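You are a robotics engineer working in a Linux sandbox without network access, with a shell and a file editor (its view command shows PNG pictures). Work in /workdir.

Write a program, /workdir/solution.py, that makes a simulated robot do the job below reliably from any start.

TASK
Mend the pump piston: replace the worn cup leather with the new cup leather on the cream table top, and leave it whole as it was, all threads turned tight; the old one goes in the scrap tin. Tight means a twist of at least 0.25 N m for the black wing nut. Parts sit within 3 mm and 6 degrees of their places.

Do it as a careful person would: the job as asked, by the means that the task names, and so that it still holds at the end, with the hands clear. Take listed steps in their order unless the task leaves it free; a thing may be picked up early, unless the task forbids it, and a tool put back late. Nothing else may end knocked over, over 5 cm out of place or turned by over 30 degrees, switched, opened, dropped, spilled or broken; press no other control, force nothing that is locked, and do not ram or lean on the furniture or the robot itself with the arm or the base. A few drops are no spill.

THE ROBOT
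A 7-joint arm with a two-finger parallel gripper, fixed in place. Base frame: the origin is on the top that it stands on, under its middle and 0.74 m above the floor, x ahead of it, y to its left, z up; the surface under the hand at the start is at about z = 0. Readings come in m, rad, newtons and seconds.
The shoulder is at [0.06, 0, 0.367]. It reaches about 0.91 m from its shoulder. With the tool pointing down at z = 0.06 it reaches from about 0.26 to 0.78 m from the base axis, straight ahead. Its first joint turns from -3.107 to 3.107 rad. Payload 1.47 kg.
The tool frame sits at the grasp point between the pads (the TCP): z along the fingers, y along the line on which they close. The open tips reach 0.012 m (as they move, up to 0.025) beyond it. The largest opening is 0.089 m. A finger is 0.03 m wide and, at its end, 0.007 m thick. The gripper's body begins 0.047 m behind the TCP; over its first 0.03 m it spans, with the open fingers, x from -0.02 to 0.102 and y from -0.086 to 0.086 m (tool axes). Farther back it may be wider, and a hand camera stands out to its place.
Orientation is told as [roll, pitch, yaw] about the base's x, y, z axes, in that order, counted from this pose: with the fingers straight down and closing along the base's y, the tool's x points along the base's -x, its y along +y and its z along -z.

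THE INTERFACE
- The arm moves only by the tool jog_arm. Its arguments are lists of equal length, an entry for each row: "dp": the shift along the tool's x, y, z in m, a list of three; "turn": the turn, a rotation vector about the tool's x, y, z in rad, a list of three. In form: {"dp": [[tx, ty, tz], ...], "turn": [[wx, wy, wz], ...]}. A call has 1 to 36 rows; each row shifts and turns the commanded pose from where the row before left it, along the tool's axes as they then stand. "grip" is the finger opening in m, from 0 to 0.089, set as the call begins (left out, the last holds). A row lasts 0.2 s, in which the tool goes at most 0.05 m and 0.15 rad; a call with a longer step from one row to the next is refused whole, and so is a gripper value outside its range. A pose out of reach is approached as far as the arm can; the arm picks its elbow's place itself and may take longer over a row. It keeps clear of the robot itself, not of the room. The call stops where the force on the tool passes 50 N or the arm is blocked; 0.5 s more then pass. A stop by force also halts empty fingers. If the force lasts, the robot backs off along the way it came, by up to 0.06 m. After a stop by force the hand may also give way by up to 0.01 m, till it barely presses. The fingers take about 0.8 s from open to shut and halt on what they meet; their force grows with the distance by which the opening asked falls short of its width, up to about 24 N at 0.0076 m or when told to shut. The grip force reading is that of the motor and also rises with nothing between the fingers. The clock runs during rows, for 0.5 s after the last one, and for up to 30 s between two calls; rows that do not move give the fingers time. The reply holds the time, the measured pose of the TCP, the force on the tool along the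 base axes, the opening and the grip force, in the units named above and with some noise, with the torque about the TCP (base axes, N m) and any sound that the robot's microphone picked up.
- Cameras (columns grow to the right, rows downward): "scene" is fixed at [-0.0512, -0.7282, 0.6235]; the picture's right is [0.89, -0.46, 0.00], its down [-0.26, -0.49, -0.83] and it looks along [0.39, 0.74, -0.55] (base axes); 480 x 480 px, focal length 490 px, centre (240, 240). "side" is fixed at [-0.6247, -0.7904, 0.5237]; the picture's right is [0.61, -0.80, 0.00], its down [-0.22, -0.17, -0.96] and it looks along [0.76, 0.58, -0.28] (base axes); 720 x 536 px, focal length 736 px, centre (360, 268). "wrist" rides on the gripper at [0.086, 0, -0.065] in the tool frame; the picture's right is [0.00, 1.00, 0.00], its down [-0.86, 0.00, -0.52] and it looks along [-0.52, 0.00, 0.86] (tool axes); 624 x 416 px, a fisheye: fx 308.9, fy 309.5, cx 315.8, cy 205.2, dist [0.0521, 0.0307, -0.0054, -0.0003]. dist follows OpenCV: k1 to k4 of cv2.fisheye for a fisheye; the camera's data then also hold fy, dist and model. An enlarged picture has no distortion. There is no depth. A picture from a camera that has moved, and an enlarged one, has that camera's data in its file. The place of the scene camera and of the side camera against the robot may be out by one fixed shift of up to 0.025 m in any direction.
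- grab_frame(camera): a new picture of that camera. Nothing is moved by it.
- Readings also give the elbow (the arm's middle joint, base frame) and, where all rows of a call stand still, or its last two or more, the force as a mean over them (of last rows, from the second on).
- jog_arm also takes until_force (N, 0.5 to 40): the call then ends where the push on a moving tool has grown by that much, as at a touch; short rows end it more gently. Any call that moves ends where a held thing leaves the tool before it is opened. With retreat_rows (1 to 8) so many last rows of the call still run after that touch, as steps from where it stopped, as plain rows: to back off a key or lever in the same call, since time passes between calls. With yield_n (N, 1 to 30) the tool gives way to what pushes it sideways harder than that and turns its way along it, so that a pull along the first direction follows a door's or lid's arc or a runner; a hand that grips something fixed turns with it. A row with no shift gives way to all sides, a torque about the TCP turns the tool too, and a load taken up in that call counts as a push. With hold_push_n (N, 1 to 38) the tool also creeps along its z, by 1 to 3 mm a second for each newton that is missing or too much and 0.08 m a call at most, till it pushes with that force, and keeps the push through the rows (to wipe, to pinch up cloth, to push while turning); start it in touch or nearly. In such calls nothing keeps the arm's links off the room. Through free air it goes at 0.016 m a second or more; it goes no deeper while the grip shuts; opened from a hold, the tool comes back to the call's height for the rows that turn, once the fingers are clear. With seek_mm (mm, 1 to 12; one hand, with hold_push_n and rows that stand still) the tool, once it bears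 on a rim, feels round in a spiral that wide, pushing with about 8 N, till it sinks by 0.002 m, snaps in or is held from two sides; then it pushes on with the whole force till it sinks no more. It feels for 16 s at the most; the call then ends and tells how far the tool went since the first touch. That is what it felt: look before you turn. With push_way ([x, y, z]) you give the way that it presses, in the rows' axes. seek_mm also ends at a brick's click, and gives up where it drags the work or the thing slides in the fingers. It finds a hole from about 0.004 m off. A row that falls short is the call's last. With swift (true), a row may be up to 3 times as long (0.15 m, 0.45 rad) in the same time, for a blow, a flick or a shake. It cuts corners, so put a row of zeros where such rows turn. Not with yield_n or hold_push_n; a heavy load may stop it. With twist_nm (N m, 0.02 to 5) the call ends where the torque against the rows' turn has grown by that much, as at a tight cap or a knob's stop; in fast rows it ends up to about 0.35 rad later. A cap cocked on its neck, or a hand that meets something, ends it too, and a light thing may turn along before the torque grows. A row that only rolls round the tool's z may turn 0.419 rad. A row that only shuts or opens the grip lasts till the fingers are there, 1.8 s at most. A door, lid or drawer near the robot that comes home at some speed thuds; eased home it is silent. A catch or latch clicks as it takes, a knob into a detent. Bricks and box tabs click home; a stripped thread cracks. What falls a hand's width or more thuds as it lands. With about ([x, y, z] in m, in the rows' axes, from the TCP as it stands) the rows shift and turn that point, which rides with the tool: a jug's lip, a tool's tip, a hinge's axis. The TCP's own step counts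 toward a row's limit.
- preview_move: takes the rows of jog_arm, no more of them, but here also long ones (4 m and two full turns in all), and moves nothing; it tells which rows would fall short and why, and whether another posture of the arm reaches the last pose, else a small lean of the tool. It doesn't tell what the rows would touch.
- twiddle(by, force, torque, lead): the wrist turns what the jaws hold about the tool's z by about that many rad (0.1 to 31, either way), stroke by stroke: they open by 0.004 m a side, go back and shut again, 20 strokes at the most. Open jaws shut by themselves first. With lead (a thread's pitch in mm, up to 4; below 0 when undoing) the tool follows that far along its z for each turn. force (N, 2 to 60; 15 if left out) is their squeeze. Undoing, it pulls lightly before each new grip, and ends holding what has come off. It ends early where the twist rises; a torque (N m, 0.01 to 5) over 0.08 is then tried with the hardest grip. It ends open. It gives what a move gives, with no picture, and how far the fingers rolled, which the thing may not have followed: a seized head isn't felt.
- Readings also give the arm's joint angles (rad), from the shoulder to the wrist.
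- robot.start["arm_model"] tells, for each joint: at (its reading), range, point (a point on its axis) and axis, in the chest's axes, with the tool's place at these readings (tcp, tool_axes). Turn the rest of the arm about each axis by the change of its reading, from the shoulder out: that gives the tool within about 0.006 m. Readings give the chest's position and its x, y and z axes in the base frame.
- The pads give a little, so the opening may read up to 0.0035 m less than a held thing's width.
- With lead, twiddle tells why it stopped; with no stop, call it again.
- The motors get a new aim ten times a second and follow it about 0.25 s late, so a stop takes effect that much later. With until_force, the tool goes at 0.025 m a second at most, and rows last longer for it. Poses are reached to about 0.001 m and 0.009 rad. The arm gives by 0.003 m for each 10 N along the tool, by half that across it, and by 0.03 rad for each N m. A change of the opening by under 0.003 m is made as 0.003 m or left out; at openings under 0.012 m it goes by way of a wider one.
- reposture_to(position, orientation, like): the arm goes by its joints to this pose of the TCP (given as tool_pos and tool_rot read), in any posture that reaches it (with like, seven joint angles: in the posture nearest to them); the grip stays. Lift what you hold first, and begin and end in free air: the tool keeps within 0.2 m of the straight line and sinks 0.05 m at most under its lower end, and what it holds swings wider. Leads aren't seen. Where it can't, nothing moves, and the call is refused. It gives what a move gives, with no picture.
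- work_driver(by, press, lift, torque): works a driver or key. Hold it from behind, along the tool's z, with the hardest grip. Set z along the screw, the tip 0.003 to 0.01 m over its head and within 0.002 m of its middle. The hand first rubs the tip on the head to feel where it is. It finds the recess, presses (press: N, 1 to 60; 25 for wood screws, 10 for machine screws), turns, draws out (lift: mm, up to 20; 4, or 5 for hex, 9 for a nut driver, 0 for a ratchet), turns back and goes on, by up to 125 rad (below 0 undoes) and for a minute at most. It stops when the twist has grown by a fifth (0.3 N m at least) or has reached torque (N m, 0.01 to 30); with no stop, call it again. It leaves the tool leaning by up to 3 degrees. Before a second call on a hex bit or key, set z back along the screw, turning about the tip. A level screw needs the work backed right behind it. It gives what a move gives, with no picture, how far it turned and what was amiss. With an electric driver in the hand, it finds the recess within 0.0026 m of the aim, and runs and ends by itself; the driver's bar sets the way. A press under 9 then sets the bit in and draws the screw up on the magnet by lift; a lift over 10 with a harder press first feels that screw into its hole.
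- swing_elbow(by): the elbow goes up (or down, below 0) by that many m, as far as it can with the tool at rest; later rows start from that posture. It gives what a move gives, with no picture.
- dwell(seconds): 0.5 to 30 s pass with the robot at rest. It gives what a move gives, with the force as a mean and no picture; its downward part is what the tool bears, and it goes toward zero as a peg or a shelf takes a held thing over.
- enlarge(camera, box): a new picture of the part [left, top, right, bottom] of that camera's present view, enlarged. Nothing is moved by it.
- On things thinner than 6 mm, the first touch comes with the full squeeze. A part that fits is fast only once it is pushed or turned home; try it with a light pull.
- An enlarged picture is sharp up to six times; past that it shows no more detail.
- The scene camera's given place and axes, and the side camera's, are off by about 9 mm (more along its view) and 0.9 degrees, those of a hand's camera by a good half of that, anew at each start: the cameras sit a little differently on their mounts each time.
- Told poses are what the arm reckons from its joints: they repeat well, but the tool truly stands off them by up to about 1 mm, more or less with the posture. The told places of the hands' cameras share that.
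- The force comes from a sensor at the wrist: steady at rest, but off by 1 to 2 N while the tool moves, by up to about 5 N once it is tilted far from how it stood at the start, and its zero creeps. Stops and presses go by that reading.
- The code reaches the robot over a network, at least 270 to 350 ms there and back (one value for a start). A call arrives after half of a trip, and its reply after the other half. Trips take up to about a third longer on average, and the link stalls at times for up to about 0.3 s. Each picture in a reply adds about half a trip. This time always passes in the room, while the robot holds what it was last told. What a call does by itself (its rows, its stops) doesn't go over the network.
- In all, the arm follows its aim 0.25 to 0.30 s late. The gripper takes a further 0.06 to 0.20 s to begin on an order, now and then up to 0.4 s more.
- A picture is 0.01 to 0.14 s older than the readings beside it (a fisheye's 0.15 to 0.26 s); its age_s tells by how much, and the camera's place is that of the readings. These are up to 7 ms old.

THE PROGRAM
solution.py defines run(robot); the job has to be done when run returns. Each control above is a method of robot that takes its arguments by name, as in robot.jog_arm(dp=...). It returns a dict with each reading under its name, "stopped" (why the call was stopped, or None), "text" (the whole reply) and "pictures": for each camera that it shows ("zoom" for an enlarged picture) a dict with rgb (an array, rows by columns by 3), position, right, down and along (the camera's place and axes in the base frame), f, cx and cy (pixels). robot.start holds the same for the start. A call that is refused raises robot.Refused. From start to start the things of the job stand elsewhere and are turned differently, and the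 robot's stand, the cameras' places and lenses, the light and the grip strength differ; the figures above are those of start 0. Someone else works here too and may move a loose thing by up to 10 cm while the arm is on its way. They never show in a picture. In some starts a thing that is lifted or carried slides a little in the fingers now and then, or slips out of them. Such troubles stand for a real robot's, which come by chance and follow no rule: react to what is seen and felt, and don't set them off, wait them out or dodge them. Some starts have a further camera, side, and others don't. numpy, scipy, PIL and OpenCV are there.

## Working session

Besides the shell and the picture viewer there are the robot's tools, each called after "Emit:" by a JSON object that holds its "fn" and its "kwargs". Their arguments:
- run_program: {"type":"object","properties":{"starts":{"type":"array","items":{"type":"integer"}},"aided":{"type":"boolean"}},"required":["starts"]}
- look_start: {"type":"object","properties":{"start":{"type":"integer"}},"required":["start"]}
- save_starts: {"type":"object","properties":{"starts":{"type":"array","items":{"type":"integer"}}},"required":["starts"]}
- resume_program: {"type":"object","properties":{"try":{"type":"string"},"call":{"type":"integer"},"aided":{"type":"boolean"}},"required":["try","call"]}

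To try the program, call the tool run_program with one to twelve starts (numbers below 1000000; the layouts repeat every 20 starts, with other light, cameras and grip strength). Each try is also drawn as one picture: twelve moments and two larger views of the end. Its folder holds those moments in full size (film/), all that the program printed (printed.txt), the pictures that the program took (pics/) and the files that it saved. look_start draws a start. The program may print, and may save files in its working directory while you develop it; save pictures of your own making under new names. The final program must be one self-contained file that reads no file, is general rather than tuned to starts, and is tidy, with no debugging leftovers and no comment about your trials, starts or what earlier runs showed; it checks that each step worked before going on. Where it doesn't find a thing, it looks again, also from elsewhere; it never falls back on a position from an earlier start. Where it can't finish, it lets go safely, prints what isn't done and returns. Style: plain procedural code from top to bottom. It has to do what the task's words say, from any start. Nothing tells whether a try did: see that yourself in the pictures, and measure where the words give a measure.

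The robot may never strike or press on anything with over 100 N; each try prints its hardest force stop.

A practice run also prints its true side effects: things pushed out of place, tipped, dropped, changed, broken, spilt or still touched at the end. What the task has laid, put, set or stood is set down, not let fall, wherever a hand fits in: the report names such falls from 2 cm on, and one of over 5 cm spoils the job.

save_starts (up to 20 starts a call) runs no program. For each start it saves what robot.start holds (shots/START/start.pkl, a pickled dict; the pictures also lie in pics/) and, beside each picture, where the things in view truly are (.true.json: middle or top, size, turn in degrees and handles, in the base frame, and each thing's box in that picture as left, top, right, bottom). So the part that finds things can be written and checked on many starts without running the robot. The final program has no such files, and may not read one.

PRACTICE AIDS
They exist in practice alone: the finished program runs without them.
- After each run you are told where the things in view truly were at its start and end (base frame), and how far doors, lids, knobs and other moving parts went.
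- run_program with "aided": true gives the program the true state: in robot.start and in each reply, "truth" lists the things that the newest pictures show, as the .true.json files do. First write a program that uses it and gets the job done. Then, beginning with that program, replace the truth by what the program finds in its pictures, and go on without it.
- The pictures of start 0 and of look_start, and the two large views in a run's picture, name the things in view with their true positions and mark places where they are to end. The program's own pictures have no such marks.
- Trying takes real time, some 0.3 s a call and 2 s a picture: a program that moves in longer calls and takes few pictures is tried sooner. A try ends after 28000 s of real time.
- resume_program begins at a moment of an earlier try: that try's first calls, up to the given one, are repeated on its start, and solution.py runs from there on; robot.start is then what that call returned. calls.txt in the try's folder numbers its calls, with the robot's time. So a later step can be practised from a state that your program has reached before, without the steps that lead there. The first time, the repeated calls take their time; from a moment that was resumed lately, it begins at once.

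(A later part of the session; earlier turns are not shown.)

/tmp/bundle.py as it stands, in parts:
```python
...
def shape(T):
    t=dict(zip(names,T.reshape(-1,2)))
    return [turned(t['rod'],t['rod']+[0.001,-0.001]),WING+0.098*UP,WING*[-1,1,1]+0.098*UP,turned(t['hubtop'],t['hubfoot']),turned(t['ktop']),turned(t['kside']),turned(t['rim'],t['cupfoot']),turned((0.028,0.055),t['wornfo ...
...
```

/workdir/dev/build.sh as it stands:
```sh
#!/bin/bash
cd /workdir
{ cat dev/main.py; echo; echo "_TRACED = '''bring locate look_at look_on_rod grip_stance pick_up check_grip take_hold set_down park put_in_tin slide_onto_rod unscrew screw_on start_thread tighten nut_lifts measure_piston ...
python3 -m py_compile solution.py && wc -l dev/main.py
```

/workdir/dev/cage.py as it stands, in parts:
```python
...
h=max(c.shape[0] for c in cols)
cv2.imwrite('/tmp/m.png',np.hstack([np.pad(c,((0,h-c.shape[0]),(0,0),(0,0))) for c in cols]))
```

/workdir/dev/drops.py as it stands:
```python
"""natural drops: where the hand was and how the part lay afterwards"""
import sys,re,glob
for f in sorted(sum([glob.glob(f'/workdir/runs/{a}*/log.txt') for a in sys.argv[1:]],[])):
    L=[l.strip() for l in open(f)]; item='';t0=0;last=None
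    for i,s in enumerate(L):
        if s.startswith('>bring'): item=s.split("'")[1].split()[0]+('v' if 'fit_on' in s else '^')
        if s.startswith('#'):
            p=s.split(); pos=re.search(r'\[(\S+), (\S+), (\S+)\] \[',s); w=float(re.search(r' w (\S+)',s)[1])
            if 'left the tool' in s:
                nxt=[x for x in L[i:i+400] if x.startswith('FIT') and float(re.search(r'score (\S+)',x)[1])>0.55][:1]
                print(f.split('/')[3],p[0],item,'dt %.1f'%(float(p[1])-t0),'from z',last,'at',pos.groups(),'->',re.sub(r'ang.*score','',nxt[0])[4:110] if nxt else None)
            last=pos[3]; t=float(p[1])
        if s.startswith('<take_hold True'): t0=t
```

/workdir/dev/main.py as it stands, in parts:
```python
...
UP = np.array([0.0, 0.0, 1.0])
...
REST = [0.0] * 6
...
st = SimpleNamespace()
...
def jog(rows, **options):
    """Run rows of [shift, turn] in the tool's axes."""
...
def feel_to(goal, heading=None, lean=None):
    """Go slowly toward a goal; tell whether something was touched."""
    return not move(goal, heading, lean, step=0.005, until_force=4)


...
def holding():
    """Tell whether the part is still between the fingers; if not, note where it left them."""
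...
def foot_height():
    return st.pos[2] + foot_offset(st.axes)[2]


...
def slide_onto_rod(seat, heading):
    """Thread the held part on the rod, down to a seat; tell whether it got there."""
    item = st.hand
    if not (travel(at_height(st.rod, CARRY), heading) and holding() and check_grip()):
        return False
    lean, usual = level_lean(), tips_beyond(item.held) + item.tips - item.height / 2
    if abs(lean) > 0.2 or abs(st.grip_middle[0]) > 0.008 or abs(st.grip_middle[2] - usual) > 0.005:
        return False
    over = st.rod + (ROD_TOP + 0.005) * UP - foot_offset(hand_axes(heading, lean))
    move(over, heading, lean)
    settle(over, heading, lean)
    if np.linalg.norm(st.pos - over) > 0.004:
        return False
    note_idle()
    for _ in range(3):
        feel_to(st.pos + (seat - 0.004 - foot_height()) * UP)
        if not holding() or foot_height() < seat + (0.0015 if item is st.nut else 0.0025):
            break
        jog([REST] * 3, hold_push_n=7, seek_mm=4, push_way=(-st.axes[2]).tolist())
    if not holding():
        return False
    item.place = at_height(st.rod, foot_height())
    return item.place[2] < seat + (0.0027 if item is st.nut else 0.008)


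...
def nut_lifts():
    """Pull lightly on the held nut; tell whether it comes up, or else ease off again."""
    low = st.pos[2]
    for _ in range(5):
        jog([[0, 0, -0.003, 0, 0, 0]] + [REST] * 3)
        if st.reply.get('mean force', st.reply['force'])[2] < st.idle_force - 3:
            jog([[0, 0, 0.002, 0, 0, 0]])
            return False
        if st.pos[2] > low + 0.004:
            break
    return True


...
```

```bash
cd /workdir && cp dev/main.py solution.py; cat > dev/cagelog.py <<'E'
import re,glob,sys
for d in sorted(glob.glob('runs/%s*'%sys.argv[1])):
    L=open(d+'/log.txt').read().split('\n'); yaw=None; last=''; cyc=''; n=0; miss=0
    for l in L:
        if l.startswith('CYCLE'): cyc=l
        if re.match(r'\s+#',l): last=re.sub(r' q \[.*?\]','',l.strip())[:170]
        if 'CAGE' in l:
            v=eval(l.split('CAGE')[1]); n+=1
            if v is None: miss+=1; continue
            if yaw is not None and abs((v[0]-yaw+180)%360-180)>1.5: print(d[-3:],cyc,yaw,'>',v[0],last)
            yaw=v[0]
    print(d,n,miss)
E
python3 dev/cagelog.py 047; grep -n -B14 -A8 "passed 50\|over 50\|50 N" runs/047_start248/log.txt | grep -v CAGE | sed 's/ q \[[^]]*\]//' | cut -c1-220
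```

```text
runs/047_start248 132 0
runs/047_start301 114 0
312 CYCLE 6 0.0 -179.0 > 172.0 #292 702.0 2 {'until_force': 4} [0.3001, -0.3908, 0.0679] [-0.009, -0.012, 0.543] F [-0.3, -0.1, 1.1] M 0.01 w 0.0547 STOP stopped in row 2: the force on the tool changed
runs/047_start312 101 0
318 CYCLE 5 -0.15 179.0 > -164.0 #274 650.7 4  [0.348, -0.3421, 0.1791] [-0.002, -0.148, 0.702] F [-0.6, 0.5, -0.5] M -0.01 w 0.0492
runs/047_start318 96 0
827-      #367 806.5 2 {'grip': 0.0} [0.3863, -0.2478, 0.0308] [-0.004, 0.005, 2.492] F [0.41, 0.81, 1.03] M 0.01 w 0.0504 
829-    >take_hold ['new leather']
830-    <take_hold True foot [-0.0009, 0.0002, 0.0233] lean 0.005
831-  <pick_up True 
832-      #368 808.9 5  [0.3864, -0.2474, 0.1794] [0.0, 0.0, 2.492] F [0.8, 0.7, -1.1] M 0.01 w 0.0504 
834-  >slide_onto_rod [0.04, -2.1483]
835-      #369 812.8 13  [0.2908, -0.1499, 0.1796] [0.0, 0.002, 0.991] F [0.6, 0.5, -1.3] M 0.01 w 0.0504 
836-    >check_grip []
837-      FIT #370 [0.2906, -0.1499, 0.1566] tilt 0.00 ang 0.000 score 0.79 ('cup leather', [0.291, -0.149, 0.156], -118.0, 0)
838-    <check_grip True foot [0.0001, 0.0002, 0.023] lean 0.005
839-      #371 814.6 2  [0.2908, -0.1504, 0.147] [-0.002, 0.002, 0.993] F [0.7, 0.6, -1.2] M 0.01 w 0.0504 
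840-      #372 816.1 18 {'until_force': 4} [0.2908, -0.1505, 0.1425] [0.0, 0.002, 0.993] F [0.5, 0.6, -1.0] M 0.01 w 0.0504 STOP stopped in row 3: the force on the tool changed by as much as was asked; the commanded pose
841:      #373 826.9 3 {'hold_push_n': 7, 'seek_mm': 4} [0.2899, -0.1503, 0.0662] [-0.007, -0.004, 0.975] F [0.47, 0.44, 1.87] M -0.01 w 0.0504 STOP stopped in row 3: the force on the tool passed its limit at 50 N (the r
843-      #374 828.6 2 {'until_force': 4} [0.2901, -0.1504, 0.0664] [0.0, -0.002, 0.977] F [1.2, 0.0, -0.4] M 0.01 w 0.05 
845-  <slide_onto_rod True 
846-      #375 830.7 2 {'grip': 0.071} [0.2901, -0.1504, 0.0664] [0.0, -0.002, 0.976] F [0.72, 0.37, -1.14] M 0.01 w 0.0712 
848-      #376 833.1 4  [0.2898, -0.1502, 0.1804] [0.0, -0.005, 0.974] F [0.5, 0.6, -1.2] M 0.0 w 0.0712 
```

```bash
cd /workdir
python3 - <<'E'
p='dev/main.py'; s=open(p).read()
old='''    for _ in range(3):
        feel_to(st.pos + (seat - 0.004 - foot_height()) * UP)
        if not holding() or foot_height() < seat + (0.0015 if item is st.nut else 0.0025):
            break
        jog([REST] * 3, hold_push_n=7, seek_mm=4, push_way=(-st.axes[2]).tolist())
'''
new='''    for _ in range(5):
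        before = foot_height()
        feel_to(st.pos + (seat - 0.004 - before) * UP)
        if not holding() or foot_height() < seat + (0.0015 if item is st.nut else 0.0025):
            break
        if foot_height() > before - 0.002:
            jog([REST] * 3, hold_push_n=7, seek_mm=4, push_way=(-st.axes[2]).tolist())
'''
assert old in s
s=s.replace(old,new).replace('"""Thread the held part on the rod, down to a seat; tell whether it got there."""','"""Thread the held part on the rod down to a seat, feeling round where it sticks; tell whether it got there."""')
open(p,'w').write(s)
E
bash dev/build.sh; awk 'length>120' dev/main.py
```

```text
1160 dev/main.py
```

Emit:
{"fn": "run_program", "kwargs": {"starts": [340,341,342,343,344,345,346,347,348,352,354,358]}}

```text
start 340: the program ran to its end; ended at 773 s after 357 calls; force stops 0; side effects: none; picture: runs/048_start340/film.png
truly, at the start (base frame, m): valve cage middle [0.34, -0.25, 0.028], turned -90.0 degrees; cup leather middle [0.221, -0.172, 0.008], turned 17.0 degrees; brass spacer middle [0.34, -0.25, 0.057], turned -90.0 degrees; cup leather middle [0.34, -0.25, 0.077], turned -90.0 degrees; iron keeper middle [0.34, -0.25, 0.086], turned -90.0 degrees; black wing nut middle [0.34, -0.25, 0.108], turned -90.0 degrees; worn cup leather middle [0.34, -0.25, 0.048], turned -90.0 degrees; scrap tin top [0.242, 0.02, 0.004], turned -86.0 degrees; pump piston leaflet middle [0.555, -0.252, 0.133], turned -97.0 degrees; scrap tin middle [0.242, 0.02, 0.018], turned -86.0 degrees
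truly, at the end (base frame, m): valve cage middle [0.34, -0.25, 0.028], turned -90.0 degrees; cup leather middle [0.34, -0.25, 0.047], turned -68.0 degrees; brass spacer middle [0.34, -0.25, 0.057], turned -81.0 degrees; cup leather middle [0.34, -0.25, 0.077], turned -92.0 degrees; iron keeper middle [0.341, -0.25, 0.086], turned -34.0 degrees; black wing nut middle [0.34, -0.25, 0.108], turned 3.0 degrees; worn cup leather middle [0.243, 0.02, 0.012], turned 46.0 degrees; scrap tin top [0.242, 0.02, 0.004], turned -86.0 degrees; pump piston leaflet middle [0.555, -0.252, 0.133], turned -97.0 degrees; scrap tin middle [0.242, 0.02, 0.018], turned -86.0 degrees
The piston is mended.
t 772.4

start 341: the program ran to its end; ended at 688 s after 331 calls; force stops 0; side effects: none; picture: runs/048_start341/film.png
truly, at the start (base frame, m): valve cage middle [0.29, -0.2, 0.028], turned -90.0 degrees; cup leather middle [0.156, -0.181, 0.008], turned -114.0 degrees; brass spacer middle [0.29, -0.2, 0.057], turned -90.0 degrees; cup leather middle [0.29, -0.2, 0.077], turned -90.0 degrees; iron keeper middle [0.29, -0.2, 0.086], turned -90.0 degrees; black wing nut middle [0.29, -0.2, 0.108], turned -90.0 degrees; worn cup leather middle [0.29, -0.2, 0.048], turned -90.0 degrees; scrap tin top [0.312, 0.019, 0.004], turned -96.0 degrees; pump piston leaflet middle [0.542, -0.155, 0.133], turned -87.0 degrees
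truly, at the end (base frame, m): valve cage middle [0.289, -0.2, 0.028], turned -91.0 degrees; cup leather middle [0.29, -0.201, 0.047], turned -126.0 degrees; brass spacer middle [0.291, -0.2, 0.057], turned -89.0 degrees; cup leather middle [0.29, -0.2, 0.077], turned -87.0 degrees; iron keeper middle [0.29, -0.201, 0.086], turned -88.0 degrees; black wing nut middle [0.29, -0.2, 0.108], turned 24.0 degrees; worn cup leather middle [0.311, 0.021, 0.012], turned 10.0 degrees; scrap tin top [0.312, 0.019, 0.004], turned -96.0 degrees; pump piston leaflet middle [0.542, -0.155, 0.133], turned -87.0 degrees; scrap tin middle [0.312, 0.019, 0.018], turned -96.0 degrees
The piston is mended.
t 688.1

start 342: the program ran to its end; ended at 736 s after 337 calls; force stops 0; side effects: none; picture: runs/048_start342/film.png
truly, at the start (base frame, m): valve cage middle [0.134, -0.276, 0.028], turned -135.0 degrees; cup leather middle [0.229, -0.119, 0.008], turned 87.0 degrees; brass spacer middle [0.134, -0.276, 0.057], turned -135.0 degrees; cup leather middle [0.134, -0.276, 0.077], turned -135.0 degrees; iron keeper middle [0.134, -0.276, 0.086], turned -135.0 degrees; black wing nut middle [0.134, -0.276, 0.108], turned -135.0 degrees; worn cup leather middle [0.134, -0.276, 0.048], turned -135.0 degrees; scrap tin top [0.328, 0.055, 0.004], turned -131.0 degrees; pump piston leaflet middle [0.309, -0.44, 0.133], turned -134.0 degrees; pump barrel middle [0.063, -0.771, 0.13], turned -135.0 degrees
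truly, at the end (base frame, m): valve cage middle [0.134, -0.276, 0.028], turned -135.0 degrees; cup leather middle [0.135, -0.276, 0.047], turned -42.0 degrees; brass spacer middle [0.134, -0.276, 0.057], turned -129.0 degrees; cup leather middle [0.134, -0.276, 0.077], turned -132.0 degrees; iron keeper middle [0.135, -0.276, 0.086], turned -135.0 degrees; black wing nut middle [0.134, -0.276, 0.108], turned -28.0 degrees; worn cup leather middle [0.328, 0.055, 0.012], turned 19.0 degrees; scrap tin top [0.328, 0.055, 0.004], turned -131.0 degrees; pump piston leaflet middle [0.309, -0.44, 0.133], turned -134.0 degrees
The piston is mended.
t 736.3

start 343: the program ran to its end; ended at 682 s after 335 calls; force stops 0; side effects: none; picture: runs/048_start343/film.png
truly, at the start (base frame, m): valve cage middle [0.39, -0.1, 0.028], turned -90.0 degrees; cup leather middle [0.288, -0.109, 0.008], turned -36.0 degrees; brass spacer middle [0.39, -0.1, 0.057], turned -90.0 degrees; cup leather middle [0.39, -0.1, 0.077], turned -90.0 degrees; iron keeper middle [0.39, -0.1, 0.086], turned -90.0 degrees; black wing nut middle [0.39, -0.1, 0.108], turned -90.0 degrees; worn cup leather middle [0.39, -0.1, 0.048], turned -90.0 degrees; scrap tin top [0.335, 0.213, 0.004], turned -63.0 degrees; pump piston leaflet middle [0.602, -0.066, 0.133], turned -106.0 degrees; scrap tin middle [0.335, 0.213, 0.018], turned -63.0 degrees
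truly, at the end (base frame, m): valve cage middle [0.39, -0.1, 0.028], turned -90.0 degrees; cup leather middle [0.39, -0.1, 0.047], turned -102.0 degrees; brass spacer middle [0.391, -0.1, 0.057], turned -92.0 degrees; cup leather middle [0.39, -0.1, 0.077], turned -96.0 degrees; iron keeper middle [0.39, -0.1, 0.086], turned -92.0 degrees; black wing nut middle [0.39, -0.1, 0.108], turned 44.0 degrees; worn cup leather middle [0.335, 0.213, 0.012], turned 70.0 degrees; scrap tin top [0.335, 0.213, 0.004], turned -63.0 degrees; pump piston leaflet middle [0.602, -0.066, 0.133], turned -106.0 degrees; scrap tin middle [0.335, 0.213, 0.018], turned -63.0 degrees
The piston is mended.
t 682.2

start 344: the program ran to its end; ended at 705 s after 332 calls; force stops 0; side effects: none; picture: runs/048_start344/film.png
truly, at the start (base frame, m): valve cage middle [0.34, -0.1, 0.028], turned -90.0 degrees; cup leather middle [0.251, -0.095, 0.008], turned 167.0 degrees; brass spacer middle [0.34, -0.1, 0.057], turned -90.0 degrees; cup leather middle [0.34, -0.1, 0.077], turned -90.0 degrees; iron keeper middle [0.34, -0.1, 0.086], turned -90.0 degrees; black wing nut middle [0.34, -0.1, 0.108], turned -90.0 degrees; worn cup leather middle [0.34, -0.1, 0.048], turned -90.0 degrees; scrap tin top [0.289, 0.232, 0.004], turned -130.0 degrees; pump piston leaflet middle [0.608, -0.133, 0.133], turned -85.0 degrees; scrap tin middle [0.289, 0.232, 0.018], turned -130.0 degrees
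truly, at the end (base frame, m): valve cage middle [0.34, -0.1, 0.028], turned -90.0 degrees; cup leather middle [0.341, -0.099, 0.047], turned 58.0 degrees; brass spacer middle [0.34, -0.099, 0.057], turned -94.0 degrees; cup leather middle [0.34, -0.1, 0.077], turned -92.0 degrees; iron keeper middle [0.34, -0.099, 0.086], turned -95.0 degrees; black wing nut middle [0.34, -0.1, 0.108], turned 31.0 degrees; worn cup leather middle [0.289, 0.232, 0.012], turned 4.0 degrees; scrap tin top [0.289, 0.232, 0.004], turned -130.0 degrees; pump piston leaflet middle [0.608, -0.133, 0.133], turned -85.0 degrees
The piston is mended.
t 705.0

start 345: the program ran to its end; ended at 879 s after 411 calls; force stops 0; side effects: none; picture: runs/048_start345/film.png
truly, at the start (base frame, m): valve cage middle [0.34, 0.35, 0.028], turned -90.0 degrees; cup leather middle [0.245, 0.155, 0.008], turned -36.0 degrees; brass spacer middle [0.34, 0.35, 0.057], turned -90.0 degrees; cup leather middle [0.34, 0.35, 0.077], turned -90.0 degrees; iron keeper middle [0.34, 0.35, 0.086], turned -90.0 degrees; black wing nut middle [0.34, 0.35, 0.108], turned -90.0 degrees; worn cup leather middle [0.34, 0.35, 0.048], turned -90.0 degrees; scrap tin top [0.332, 0.659, 0.004], turned -92.0 degrees; pump barrel middle [0.64, -0.05, 0.13], turned -90.0 degrees; tallow pot middle [0.34, -0.08, 0.031], turned -90.0 degrees
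truly, at the end (base frame, m): valve cage middle [0.34, 0.35, 0.028], turned -90.0 degrees; cup leather middle [0.34, 0.351, 0.047], turned -118.0 degrees; brass spacer middle [0.34, 0.35, 0.057], turned -113.0 degrees; cup leather middle [0.34, 0.351, 0.077], turned -95.0 degrees; iron keeper middle [0.34, 0.349, 0.086], turned -89.0 degrees; black wing nut middle [0.34, 0.35, 0.108], turned -65.0 degrees; worn cup leather middle [0.333, 0.66, 0.012], turned 146.0 degrees; scrap tin top [0.332, 0.659, 0.004], turned -92.0 degrees; pump piston leaflet middle [0.552, 0.405, 0.133], turned -102.0 degrees; scrap tin middle [0.332, 0.659, 0.018], turned -92.0 degrees
The piston is mended.
t 878.3

start 346: the program ran to its end; ended at 813 s after 355 calls; force stops 0; side effects: none; picture: runs/048_start346/film.png
truly, at the start (base frame, m): valve cage middle [0.39, -0.15, 0.028], turned -90.0 degrees; cup leather middle [0.425, -0.055, 0.008], turned -100.0 degrees; brass spacer middle [0.39, -0.15, 0.057], turned -90.0 degrees; cup leather middle [0.39, -0.15, 0.077], turned -90.0 degrees; iron keeper middle [0.39, -0.15, 0.086], turned -90.0 degrees; black wing nut middle [0.39, -0.15, 0.108], turned -90.0 degrees; worn cup leather middle [0.39, -0.15, 0.048], turned -90.0 degrees; scrap tin top [0.271, 0.211, 0.004], turned -73.0 degrees; pump piston leaflet middle [0.62, -0.003, 0.133], turned -81.0 degrees
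truly, at the end (base frame, m): valve cage middle [0.39, -0.15, 0.028], turned -90.0 degrees; cup leather middle [0.39, -0.15, 0.047], turned 99.0 degrees; brass spacer middle [0.39, -0.15, 0.057], turned -119.0 degrees; cup leather middle [0.39, -0.15, 0.077], turned -83.0 degrees; iron keeper middle [0.391, -0.15, 0.086], turned -100.0 degrees; black wing nut middle [0.39, -0.15, 0.108], turned 20.0 degrees; worn cup leather middle [0.271, 0.212, 0.012], turned 70.0 degrees; scrap tin top [0.271, 0.211, 0.004], turned -73.0 degrees; pump piston leaflet middle [0.62, -0.003, 0.133], turned -81.0 degrees
The piston is mended.
t 813.0

start 347: the program ran to its end; ended at 694 s after 324 calls; force stops 0; side effects: none; picture: runs/048_start347/film.png
truly, at the start (base frame, m): valve cage middle [0.34, 0.35, 0.028], turned -90.0 degrees; cup leather middle [0.347, 0.252, 0.008], turned 12.0 degrees; brass spacer middle [0.34, 0.35, 0.057], turned -90.0 degrees; cup leather middle [0.34, 0.35, 0.077], turned -90.0 degrees; iron keeper middle [0.34, 0.35, 0.086], turned -90.0 degrees; black wing nut middle [0.34, 0.35, 0.108], turned -90.0 degrees; worn cup leather middle [0.34, 0.35, 0.048], turned -90.0 degrees; scrap tin top [0.225, 0.621, 0.004], turned -96.0 degrees; scrap tin middle [0.225, 0.621, 0.018], turned -96.0 degrees
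truly, at the end (base frame, m): valve cage middle [0.34, 0.35, 0.028], turned -90.0 degrees; cup leather middle [0.341, 0.351, 0.047], turned 68.0 degrees; brass spacer middle [0.34, 0.351, 0.057], turned -89.0 degrees; cup leather middle [0.34, 0.35, 0.077], turned -92.0 degrees; iron keeper middle [0.34, 0.351, 0.086], turned -88.0 degrees; black wing nut middle [0.34, 0.35, 0.108], turned -75.0 degrees; worn cup leather middle [0.225, 0.621, 0.012], turned -38.0 degrees; scrap tin top [0.225, 0.621, 0.004], turned -96.0 degrees; pump piston leaflet middle [0.571, 0.419, 0.133], turned -87.0 degrees; scrap tin middle [0.225, 0.621, 0.018], turned -96.0 degrees
The piston is mended.
t 694.3

start 348: the program ran to its end; ended at 690 s after 339 calls; force stops 0; side effects: none; picture: runs/048_start348/film.png
truly, at the start (base frame, m): valve cage middle [0.29, -0.15, 0.028], turned -90.0 degrees; cup leather middle [0.153, -0.319, 0.008], turned -43.0 degrees; brass spacer middle [0.29, -0.15, 0.057], turned -90.0 degrees; cup leather middle [0.29, -0.15, 0.077], turned -90.0 degrees; iron keeper middle [0.29, -0.15, 0.086], turned -90.0 degrees; black wing nut middle [0.29, -0.15, 0.108], turned -90.0 degrees; worn cup leather middle [0.29, -0.15, 0.048], turned -90.0 degrees; scrap tin top [0.289, 0.106, 0.004], turned -86.0 degrees; pump piston leaflet middle [0.518, -0.076, 0.133], turned -73.0 degrees; scrap tin middle [0.289, 0.106, 0.018], turned -86.0 degrees
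truly, at the end (base frame, m): valve cage middle [0.29, -0.15, 0.028], turned -90.0 degrees; cup leather middle [0.291, -0.15, 0.047], turned -91.0 degrees; brass spacer middle [0.29, -0.15, 0.057], turned -99.0 degrees; cup leather middle [0.291, -0.15, 0.077], turned -90.0 degrees; iron keeper middle [0.29, -0.15, 0.086], turned -90.0 degrees; black wing nut middle [0.29, -0.15, 0.108], turned 28.0 degrees; worn cup leather middle [0.291, 0.107, 0.012], turned 67.0 degrees; scrap tin top [0.289, 0.106, 0.004], turned -86.0 degrees; pump piston leaflet middle [0.518, -0.076, 0.133], turned -73.0 degrees; scrap tin middle [0.289, 0.106, 0.018], turned -86.0 degrees
The piston is mended.
t 689.4

start 352: the program ran to its end; ended at 732 s after 343 calls; force stops 0; side effects: none; picture: runs/048_start352/film.png
truly, at the start (base frame, m): valve cage middle [0.3, -0.39, 0.028], turned -180.0 degrees; cup leather middle [0.357, -0.48, 0.008], turned -62.0 degrees; brass spacer middle [0.3, -0.39, 0.057], turned -180.0 degrees; cup leather middle [0.3, -0.39, 0.077], turned -180.0 degrees; iron keeper middle [0.3, -0.39, 0.086], turned -180.0 degrees; black wing nut middle [0.3, -0.39, 0.108], turned -180.0 degrees; worn cup leather middle [0.3, -0.39, 0.048], turned -180.0 degrees; scrap tin top [0.592, -0.356, 0.004], turned 151.0 degrees; scrap tin middle [0.592, -0.356, 0.018], turned 151.0 degrees
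truly, at the end (base frame, m): valve cage middle [0.3, -0.39, 0.028], turned 180.0 degrees; cup leather middle [0.301, -0.39, 0.047], turned 110.0 degrees; brass spacer middle [0.3, -0.39, 0.057], turned 179.0 degrees; cup leather middle [0.301, -0.39, 0.077], turned 177.0 degrees; iron keeper middle [0.3, -0.389, 0.086], turned 177.0 degrees; black wing nut middle [0.3, -0.39, 0.108], turned -172.0 degrees; worn cup leather middle [0.592, -0.357, 0.012], turned -127.0 degrees; scrap tin top [0.592, -0.356, 0.004], turned 151.0 degrees; pump piston leaflet middle [0.505, -0.656, 0.133], turned -179.0 degrees; scrap tin middle [0.592, -0.356, 0.018], turned 151.0 degrees
The piston is mended.
t 731.6

start 354: the program ran to its end; ended at 876 s after 396 calls; force stops 0; side effects: none; picture: runs/048_start354/film.png
truly, at the start (base frame, m): valve cage middle [0.629, -0.078, 0.028], turned -45.0 degrees; cup leather middle [0.812, -0.117, 0.008], turned -83.0 degrees; brass spacer middle [0.629, -0.078, 0.057], turned -45.0 degrees; cup leather middle [0.629, -0.078, 0.077], turned -45.0 degrees; iron keeper middle [0.629, -0.078, 0.086], turned -45.0 degrees; black wing nut middle [0.629, -0.078, 0.108], turned -45.0 degrees; worn cup leather middle [0.629, -0.078, 0.048], turned -45.0 degrees; scrap tin top [0.325, 0.162, 0.004], turned -16.0 degrees
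truly, at the end (base frame, m): valve cage middle [0.629, -0.078, 0.028], turned -45.0 degrees; cup leather middle [0.63, -0.078, 0.047], turned -176.0 degrees; brass spacer middle [0.63, -0.077, 0.057], turned -48.0 degrees; cup leather middle [0.63, -0.077, 0.077], turned -43.0 degrees; iron keeper middle [0.63, -0.077, 0.086], turned -53.0 degrees; black wing nut middle [0.629, -0.078, 0.108], turned 52.0 degrees; worn cup leather middle [0.325, 0.163, 0.012], turned 105.0 degrees; scrap tin top [0.325, 0.162, 0.004], turned -16.0 degrees; pump piston leaflet middle [0.647, 0.21, 0.133], turned -32.0 degrees
The piston is mended.
t 876.1

start 358: the program ran to its end; ended at 833 s after 368 calls; force stops 0; side effects: none; picture: runs/048_start358/film.png
truly, at the start (base frame, m): valve cage middle [0.35, -0.34, 0.028], turned -180.0 degrees; cup leather middle [0.235, -0.097, 0.008], turned -2.0 degrees; brass spacer middle [0.35, -0.34, 0.057], turned -180.0 degrees; cup leather middle [0.35, -0.34, 0.077], turned -180.0 degrees; iron keeper middle [0.35, -0.34, 0.086], turned -180.0 degrees; black wing nut middle [0.35, -0.34, 0.108], turned -180.0 degrees; worn cup leather middle [0.35, -0.34, 0.048], turned -180.0 degrees; scrap tin top [0.678, -0.26, 0.004], turned -151.0 degrees
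truly, at the end (base frame, m): valve cage middle [0.35, -0.34, 0.028], turned 180.0 degrees; cup leather middle [0.351, -0.34, 0.047], turned -149.0 degrees; brass spacer middle [0.351, -0.34, 0.057], turned 94.0 degrees; cup leather middle [0.35, -0.34, 0.077], turned -179.0 degrees; iron keeper middle [0.35, -0.341, 0.086], turned 175.0 degrees; black wing nut middle [0.35, -0.34, 0.108], turned 2.0 degrees; worn cup leather middle [0.681, -0.26, 0.012], turned -71.0 degrees; scrap tin top [0.678, -0.26, 0.004], turned -151.0 degrees; pump piston leaflet middle [0.486, -0.605, 0.133], turned -169.0 degrees
The piston is mended.
t 832.6
```

```bash
cd /workdir && cp dev/main.py dev/main_v10.py; python3 dev/summ.py 048; python3 dev/drops.py 048; cat > dev/seeks.py <<'E'
import re,glob,sys
for d in sorted(glob.glob('runs/%s_*'%sys.argv[1])):
    L=open(d+'/log.txt').read().split('\n')
    cur=None; out=[]; prev=None
    for l in L:
        m=re.match(r">bring \['([a-z ]+)', '(\w+)'",l)
        if m: cur=m.group(1)[:5]
        m=re.match(r"\s+#(\d+) ([\d.]+) .*?\[([-\d.]+), ([-\d.]+), ([-\d.]+)\] \[([-\d.]+), ([-\d.]+), ([-\d.]+)\]",l)
        if m:
            t,z=float(m.group(2)),float(m.group(5))
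            if 'seek_mm' in l: out.append('%s %.3f>%.3f %.1fs'%(cur,prev[1],z,t-prev[0]))
            prev=(t,z)
    print(d[-3:],' | '.join(out))
E
python3 dev/seeks.py 048
```

```text
048_start340 seeks 3 | #154 DROP brass^; #154 heard: thud; #155 !set_down brass^; #155 !park brass^; #156 !look_at brass^; #263 DROP ironv; #263 heard: thud; #263 !slide_onto_rod ironv 
048_start341 seeks 2 |  
048_start342 seeks 3 | #206 slid brassv x-1 z4 a0.00; #261 DROP wingv; #261 heard: thud; #261 !slide_onto_rod wingv; #261 !start_thread wingv 
048_start343 seeks 2 | #107 DROP wing^; #107 heard: thud; #108 !set_down wing^; #108 !park wing^; #189 !look_at newv 
048_start344 seeks 1 | #183 !pick_up newv; #186 !look_at newv 
048_start345 seeks 3 | #163 DROP worn^; #163 heard: thud; #165 !put_in_tin worn^; #168 !look_at worn^; #191 !look_at worn^; #220 DROP newv; #220 heard: thud; #229 slid newv x-0 z-5 a0.00; #229 !slide_onto_rod newv; #266 DROP brassv; #266 heard: thud; #266 !slide_onto_rod brassv; #274 DROP brassv; #274 heard: thud 
048_start346 seeks 6 | #188 !slide_onto_rod newv; #219 !pick_up brassv; #222 !look_at brassv 
048_start347 seeks 3 |  
048_start348 seeks 3 | #25 short 
048_start352 seeks 2 | #185 !slide_onto_rod newv; #196 !pick_up newv; #199 !look_at newv 
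048_start354 seeks 1 | #110 DROP wing^; #112 !look_on_rod wing^; #112 !look_at wing^; #116 !look_at wing^; #118 !look_at wing^; #120 !look_at wing^; #122 !look_on_rod wing^; #239 !slide_onto_rod newv; #303 slid ironv x0 z3 a-0.01 
048_start358 seeks 3 | #150 DROP brass^; #150 heard: thud; #151 !set_down brass^; #151 !park brass^; #264 DROP ironv 
048_start340 #154 brass^ dt 4.8 from z 0.1806 at ('0.1584', '-0.4391', '0.1799') -> #161 [0.092, -0.473, 0.013] tilt 0.00  0.90
048_start340 #263 ironv dt 3.9 from z 0.1795 at ('0.2871', '-0.2708', '0.1796') -> #266 [0.2652, -0.2839, 0.012] tilt 0.00  0.82
048_start342 #261 wingv dt 4.6 from z 0.1799 at ('0.075', '-0.3265', '0.1796') -> #264 [0.0656, -0.3337, 0.0095] tilt 0.00  0.81
048_start343 #107 wing^ dt 8.1 from z 0.1807 at ('0.3365', '-0.2035', '0.1808') -> #110 [0.3433, -0.1888, 0.0095] tilt 0.00  0.80
048_start345 #163 worn^ dt 4.0 from z 0.1796 at ('0.3181', '0.5883', '0.2114') -> #164 [0.3327, 0.6588, 0.0175] tilt 0.00  0.95
048_start345 #220 newv dt 2.2 from z 0.0305 at ('0.2452', '0.1552', '0.1799') -> #223 [0.2405, 0.1503, 0.0075] tilt 0.00  0.89
048_start345 #266 brassv dt 5.0 from z 0.1793 at ('0.2625', '0.372', '0.1807') -> #269 [0.2435, 0.3741, 0.0161] tilt 0.15  0.63
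048_start345 #274 brassv dt 1.8 from z 0.0318 at ('0.2366', '0.3746', '0.1802') -> #277 [0.2423, 0.3711, 0.013] tilt 0.00  0.87
048_start354 #110 wing^ dt 5.6 from z 0.1417 at ('0.6286', '-0.0779', '0.1809') -> #136 [0.3496, -0.0488, 0.0115] tilt 1.57  0.73
048_start358 #150 brass^ dt 5.3 from z 0.1798 at ('0.2158', '-0.4011', '0.1799') -> #153 [0.2144, -0.4049, 0.0235] tilt 1.57  0.63
048_start358 #264 ironv dt 1.8 from z 0.0371 at ('0.4978', '-0.2986', '0.1798') -> #267 [0.4984, -0.298, 0.012] tilt 0.00  0.78
340 new l 0.142>0.069 10.5s | upper 0.141>0.098 5.7s | wing  0.140>0.135 17.7s
341 new l 0.121>0.070 9.0s | brass 0.082>0.079 17.4s
342 new l 0.143>0.071 9.8s | upper 0.120>0.095 8.9s | wing  0.145>0.140 6.6s
343 brass 0.127>0.080 7.8s | upper 0.119>0.098 8.3s
344 upper 0.141>0.099 5.6s
345 new l 0.121>0.070 7.7s | upper 0.119>0.098 9.5s | wing  0.135>0.135 7.2s
346 new l 0.120>0.069 6.4s | upper 0.141>0.099 8.3s | iron  0.127>0.110 4.0s | wing  0.136>0.135 6.3s | wing  0.135>0.135 6.1s | wing  0.135>0.135 17.5s
347 new l 0.121>0.069 8.8s | upper 0.119>0.098 5.7s | iron  0.127>0.110 5.5s
348 new l 0.119>0.068 6.9s | upper 0.142>0.119 4.6s | upper 0.119>0.098 6.7s
352 new l 0.121>0.070 7.8s | iron  0.127>0.109 18.4s
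354 iron  0.132>0.115 3.9s
358 new l 0.121>0.071 8.5s | iron  0.127>0.110 5.7s | wing  0.136>0.135 17.4s
```

```bash
cd /workdir && python3 dev/brief.py 048_start345 162 216 | sed 's/ q \[[^]]*\]//' | cut -c1-150 | head -70; echo ======; python3 dev/brief.py 048_start354 108 152 | sed 's/ q \[[^]]*\]//' | cut -c1-190 | head -60
```

```text
#163 10  [0.3181 0.5883 0.2114] [0.002 0.122 -2.91] F [0.3 0.7 -0.4] w 0.0 STOP row 8: the held thing left the tool
FIT #164 [0.3327, 0.6588, 0.0175] tilt 0.00 ang 1.539 score 0.95
<put_in_tin False
FIT #167 [0.3322, 0.6595, 0.0175] tilt 0.00 ang 1.538 score 0.92
FIT #169 [0.3142, 0.5893, 0.0285] tilt 1.65 ang -0.035 score 0.56
<look_at False
<sightings [[0.3441, 0.4863, 0.0], [0.3441, 0.3823, 0.0]]
FIT #173 [0.3454, 0.4848, 0.0075] tilt 3.14 ang 0.000 score 0.78
<grip_stance [0.448, -0.45, 3.671]
<take_hold True foot [0.0088, 0.0011, 0.0195] lean 2.688
<pick_up True
>set_down [[0.1311, 0.5857, 0.0]]
#183 13 {uf4} [0.1273 0.5646 0.0319] [-0.011 0.993 -1.698] F [0.0 -0.4 -0.2] w 0.05 STOP row 12: touch
<set_down True
FIT #190 [0.3317, 0.6595, 0.0175] tilt 0.00 ang 1.539 score 0.92
FIT #192 [0.1406, 0.6015, 0.0075] tilt 0.00 ang 0.000 score 0.06
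<look_at False
<sightings [[0.1251, 0.5437, 0.0]]
FIT #196 [0.1272, 0.5428, 0.0075] tilt 0.00 ang 0.000 score 0.94
<grip_stance [1.4477, 0.0, 0.0]
<take_hold True foot [-0.0001, 0.0001, 0.0225] lean 0.007
<pick_up True
FIT #204 [0.3322, 0.6593, 0.0175] tilt 0.00 ang 1.539 score 0.92
>set_down [[0.3322, 0.6593, 0.004]]
#207 13 {uf4} [0.3307 0.6588 0.0339] [0.0 0.157 -2.712] F [-0.4 0.6 -0.1] w 0.05 STOP row 13: touch
<set_down True
<put_in_tin True
FIT #211 [0.3318, 0.6595, 0.0175] tilt 0.00 ang 1.540 score 0.93
FIT #213 [0.3398, 0.663, 0.0115] tilt 0.00 ang 0.000 score 0.49
>bring ['new leather', 'fit_on_rod', 'seated']
FIT #215 [0.2458, 0.1554, 0.0075] tilt 0.00 ang 0.000 score 0.89
<grip_stance [0.6964, 0.0, 0.0]
======
<nut_lifts True
<unscrew True
#110 2  [0.6286 -0.0779 0.1809] [0.003 -0.001 -1.707] F [-0.4 0.0 0.3] w 0.0 STOP row 2: the held thing left the tool
FIT #113 [0.6294, -0.0794, 0.1059] tilt 0.00 ang 2.177 score 0.21
<look_on_rod False
<look_at False
<sightings [[0.6586, -0.1039, 0.0], [0.6266, -0.1239, 0.0], [0.6306, -0.0359, 0.0]]
FIT #117 [0.6712, -0.1202, 0.0121] tilt 1.50 ang 3.954 score 0.38
<look_at False
FIT #119 [0.6379, -0.0465, 0.0095] tilt 0.00 ang 2.367 score 0.24
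<look_at False
FIT #121 [0.6197, -0.1094, 0.0142] tilt 1.20 ang 2.359 score 0.39
<look_at False
FIT #123 [0.6315, -0.0602, 0.0847] tilt 0.00 ang 0.594 score 0.26
<look_on_rod False
<sightings [[0.344, -0.044, 0.0], [0.1, 0.292, 0.0], [0.228, 0.68, 0.0], [0.308, 0.636, 0.0], [0.168, 0.72, 0.0], [0.656, -0.116, 0.0]]
FIT #136 [0.3496, -0.0488, 0.0115] tilt 1.57 ang 2.213 score 0.73
<grip_stance [0.6425, -0.3, 2.4795]
<take_hold True foot [0.0062, -0.0001, 0.0144] lean 1.271
<pick_up True
>set_down [[0.6183, -0.2697, 0.0]]
#147 13 {uf4} [0.6049 -0.2634 0.0246] [0.0 1.005 2.691] F [-1.2 0.4 0.5] w 0.0552 STOP row 12: touch
<set_down True
```

```bash
cd /workdir && python3 - <<'E'
import cv2, numpy as np, glob, re
ims=[]
for n in (196,211,213):
    im=cv2.imread(f'runs/048_start345/p_{n:03d}.png'); h,w=im.shape[:2]; s=400/max(h,w); im=cv2.resize(im,None,fx=s,fy=s)
    c=np.zeros((400,400,3),np.uint8); c[:im.shape[0],:im.shape[1]]=im; ims.append(c)
cv2.imwrite('/tmp/m.png',np.hstack(ims))
out=[]
for d in sorted(glob.glob('runs/04[4568]_*')+glob.glob('runs/029_*')):
    t=open(d+'/log.txt').read(); a=t.find(">bring ['new"); 
    m=re.findall(r'score ([\d.]+)',t[:a]); out.append((float(m[-1]),d[-3:]))
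print(sorted(out)[:12])
E
grep -n "FIT #213" runs/048_start345/log.txt | cut -c1-150
```

```text
[(0.49, '345'), (0.79, '276'), (0.8, '322'), (0.81, '340'), (0.82, '275'), (0.83, '268'), (0.83, '271'), (0.83, '302'), (0.83, '341'), (0.84, '266'), (0.84, '269'), (0.84, '278')]
438:      FIT #213 [0.3398, 0.663, 0.0115] tilt 0.00 ang 0.000 score 0.49
```

View /tmp/m.png

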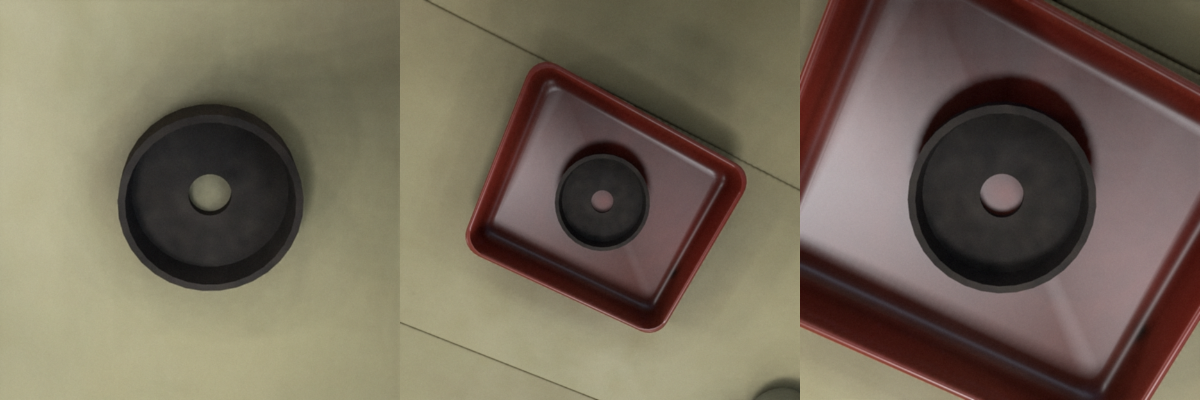

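```bash
cd /workdir && cp dev/main.py solution.py && python3 -m py_compile solution.py && (python3 -m pyflakes solution.py 2>&1 | head); grep -n -i "truth\|open(\|pickle\|imwrite\|trial\b\|debug\|start [0-9]\|print(" solution.py; python3 - <<'E'
import ast,re
s=open('solution.py').read(); t=ast.parse(s)
names=[n.name for n in t.body if isinstance(n,(ast.FunctionDef,ast.ClassDef))]+[x.id for n in t.body if isinstance(n,ast.Assign) for x in n.targets]
print('unused:',[n for n in names if len(re.findall(r'\b'+n+r'\b',s))<2])
E
```

```text
python3.13: No module named pyflakes
508:    _, angle, place = max(trials, key=lambda trial: trial[0])
1157:        print('The piston is mended.')
1160:        print(f'Stopped: {reason}. Not done:', '; '.join(f'{step[0].name} {step[3]}' for step in steps))
unused: []
```

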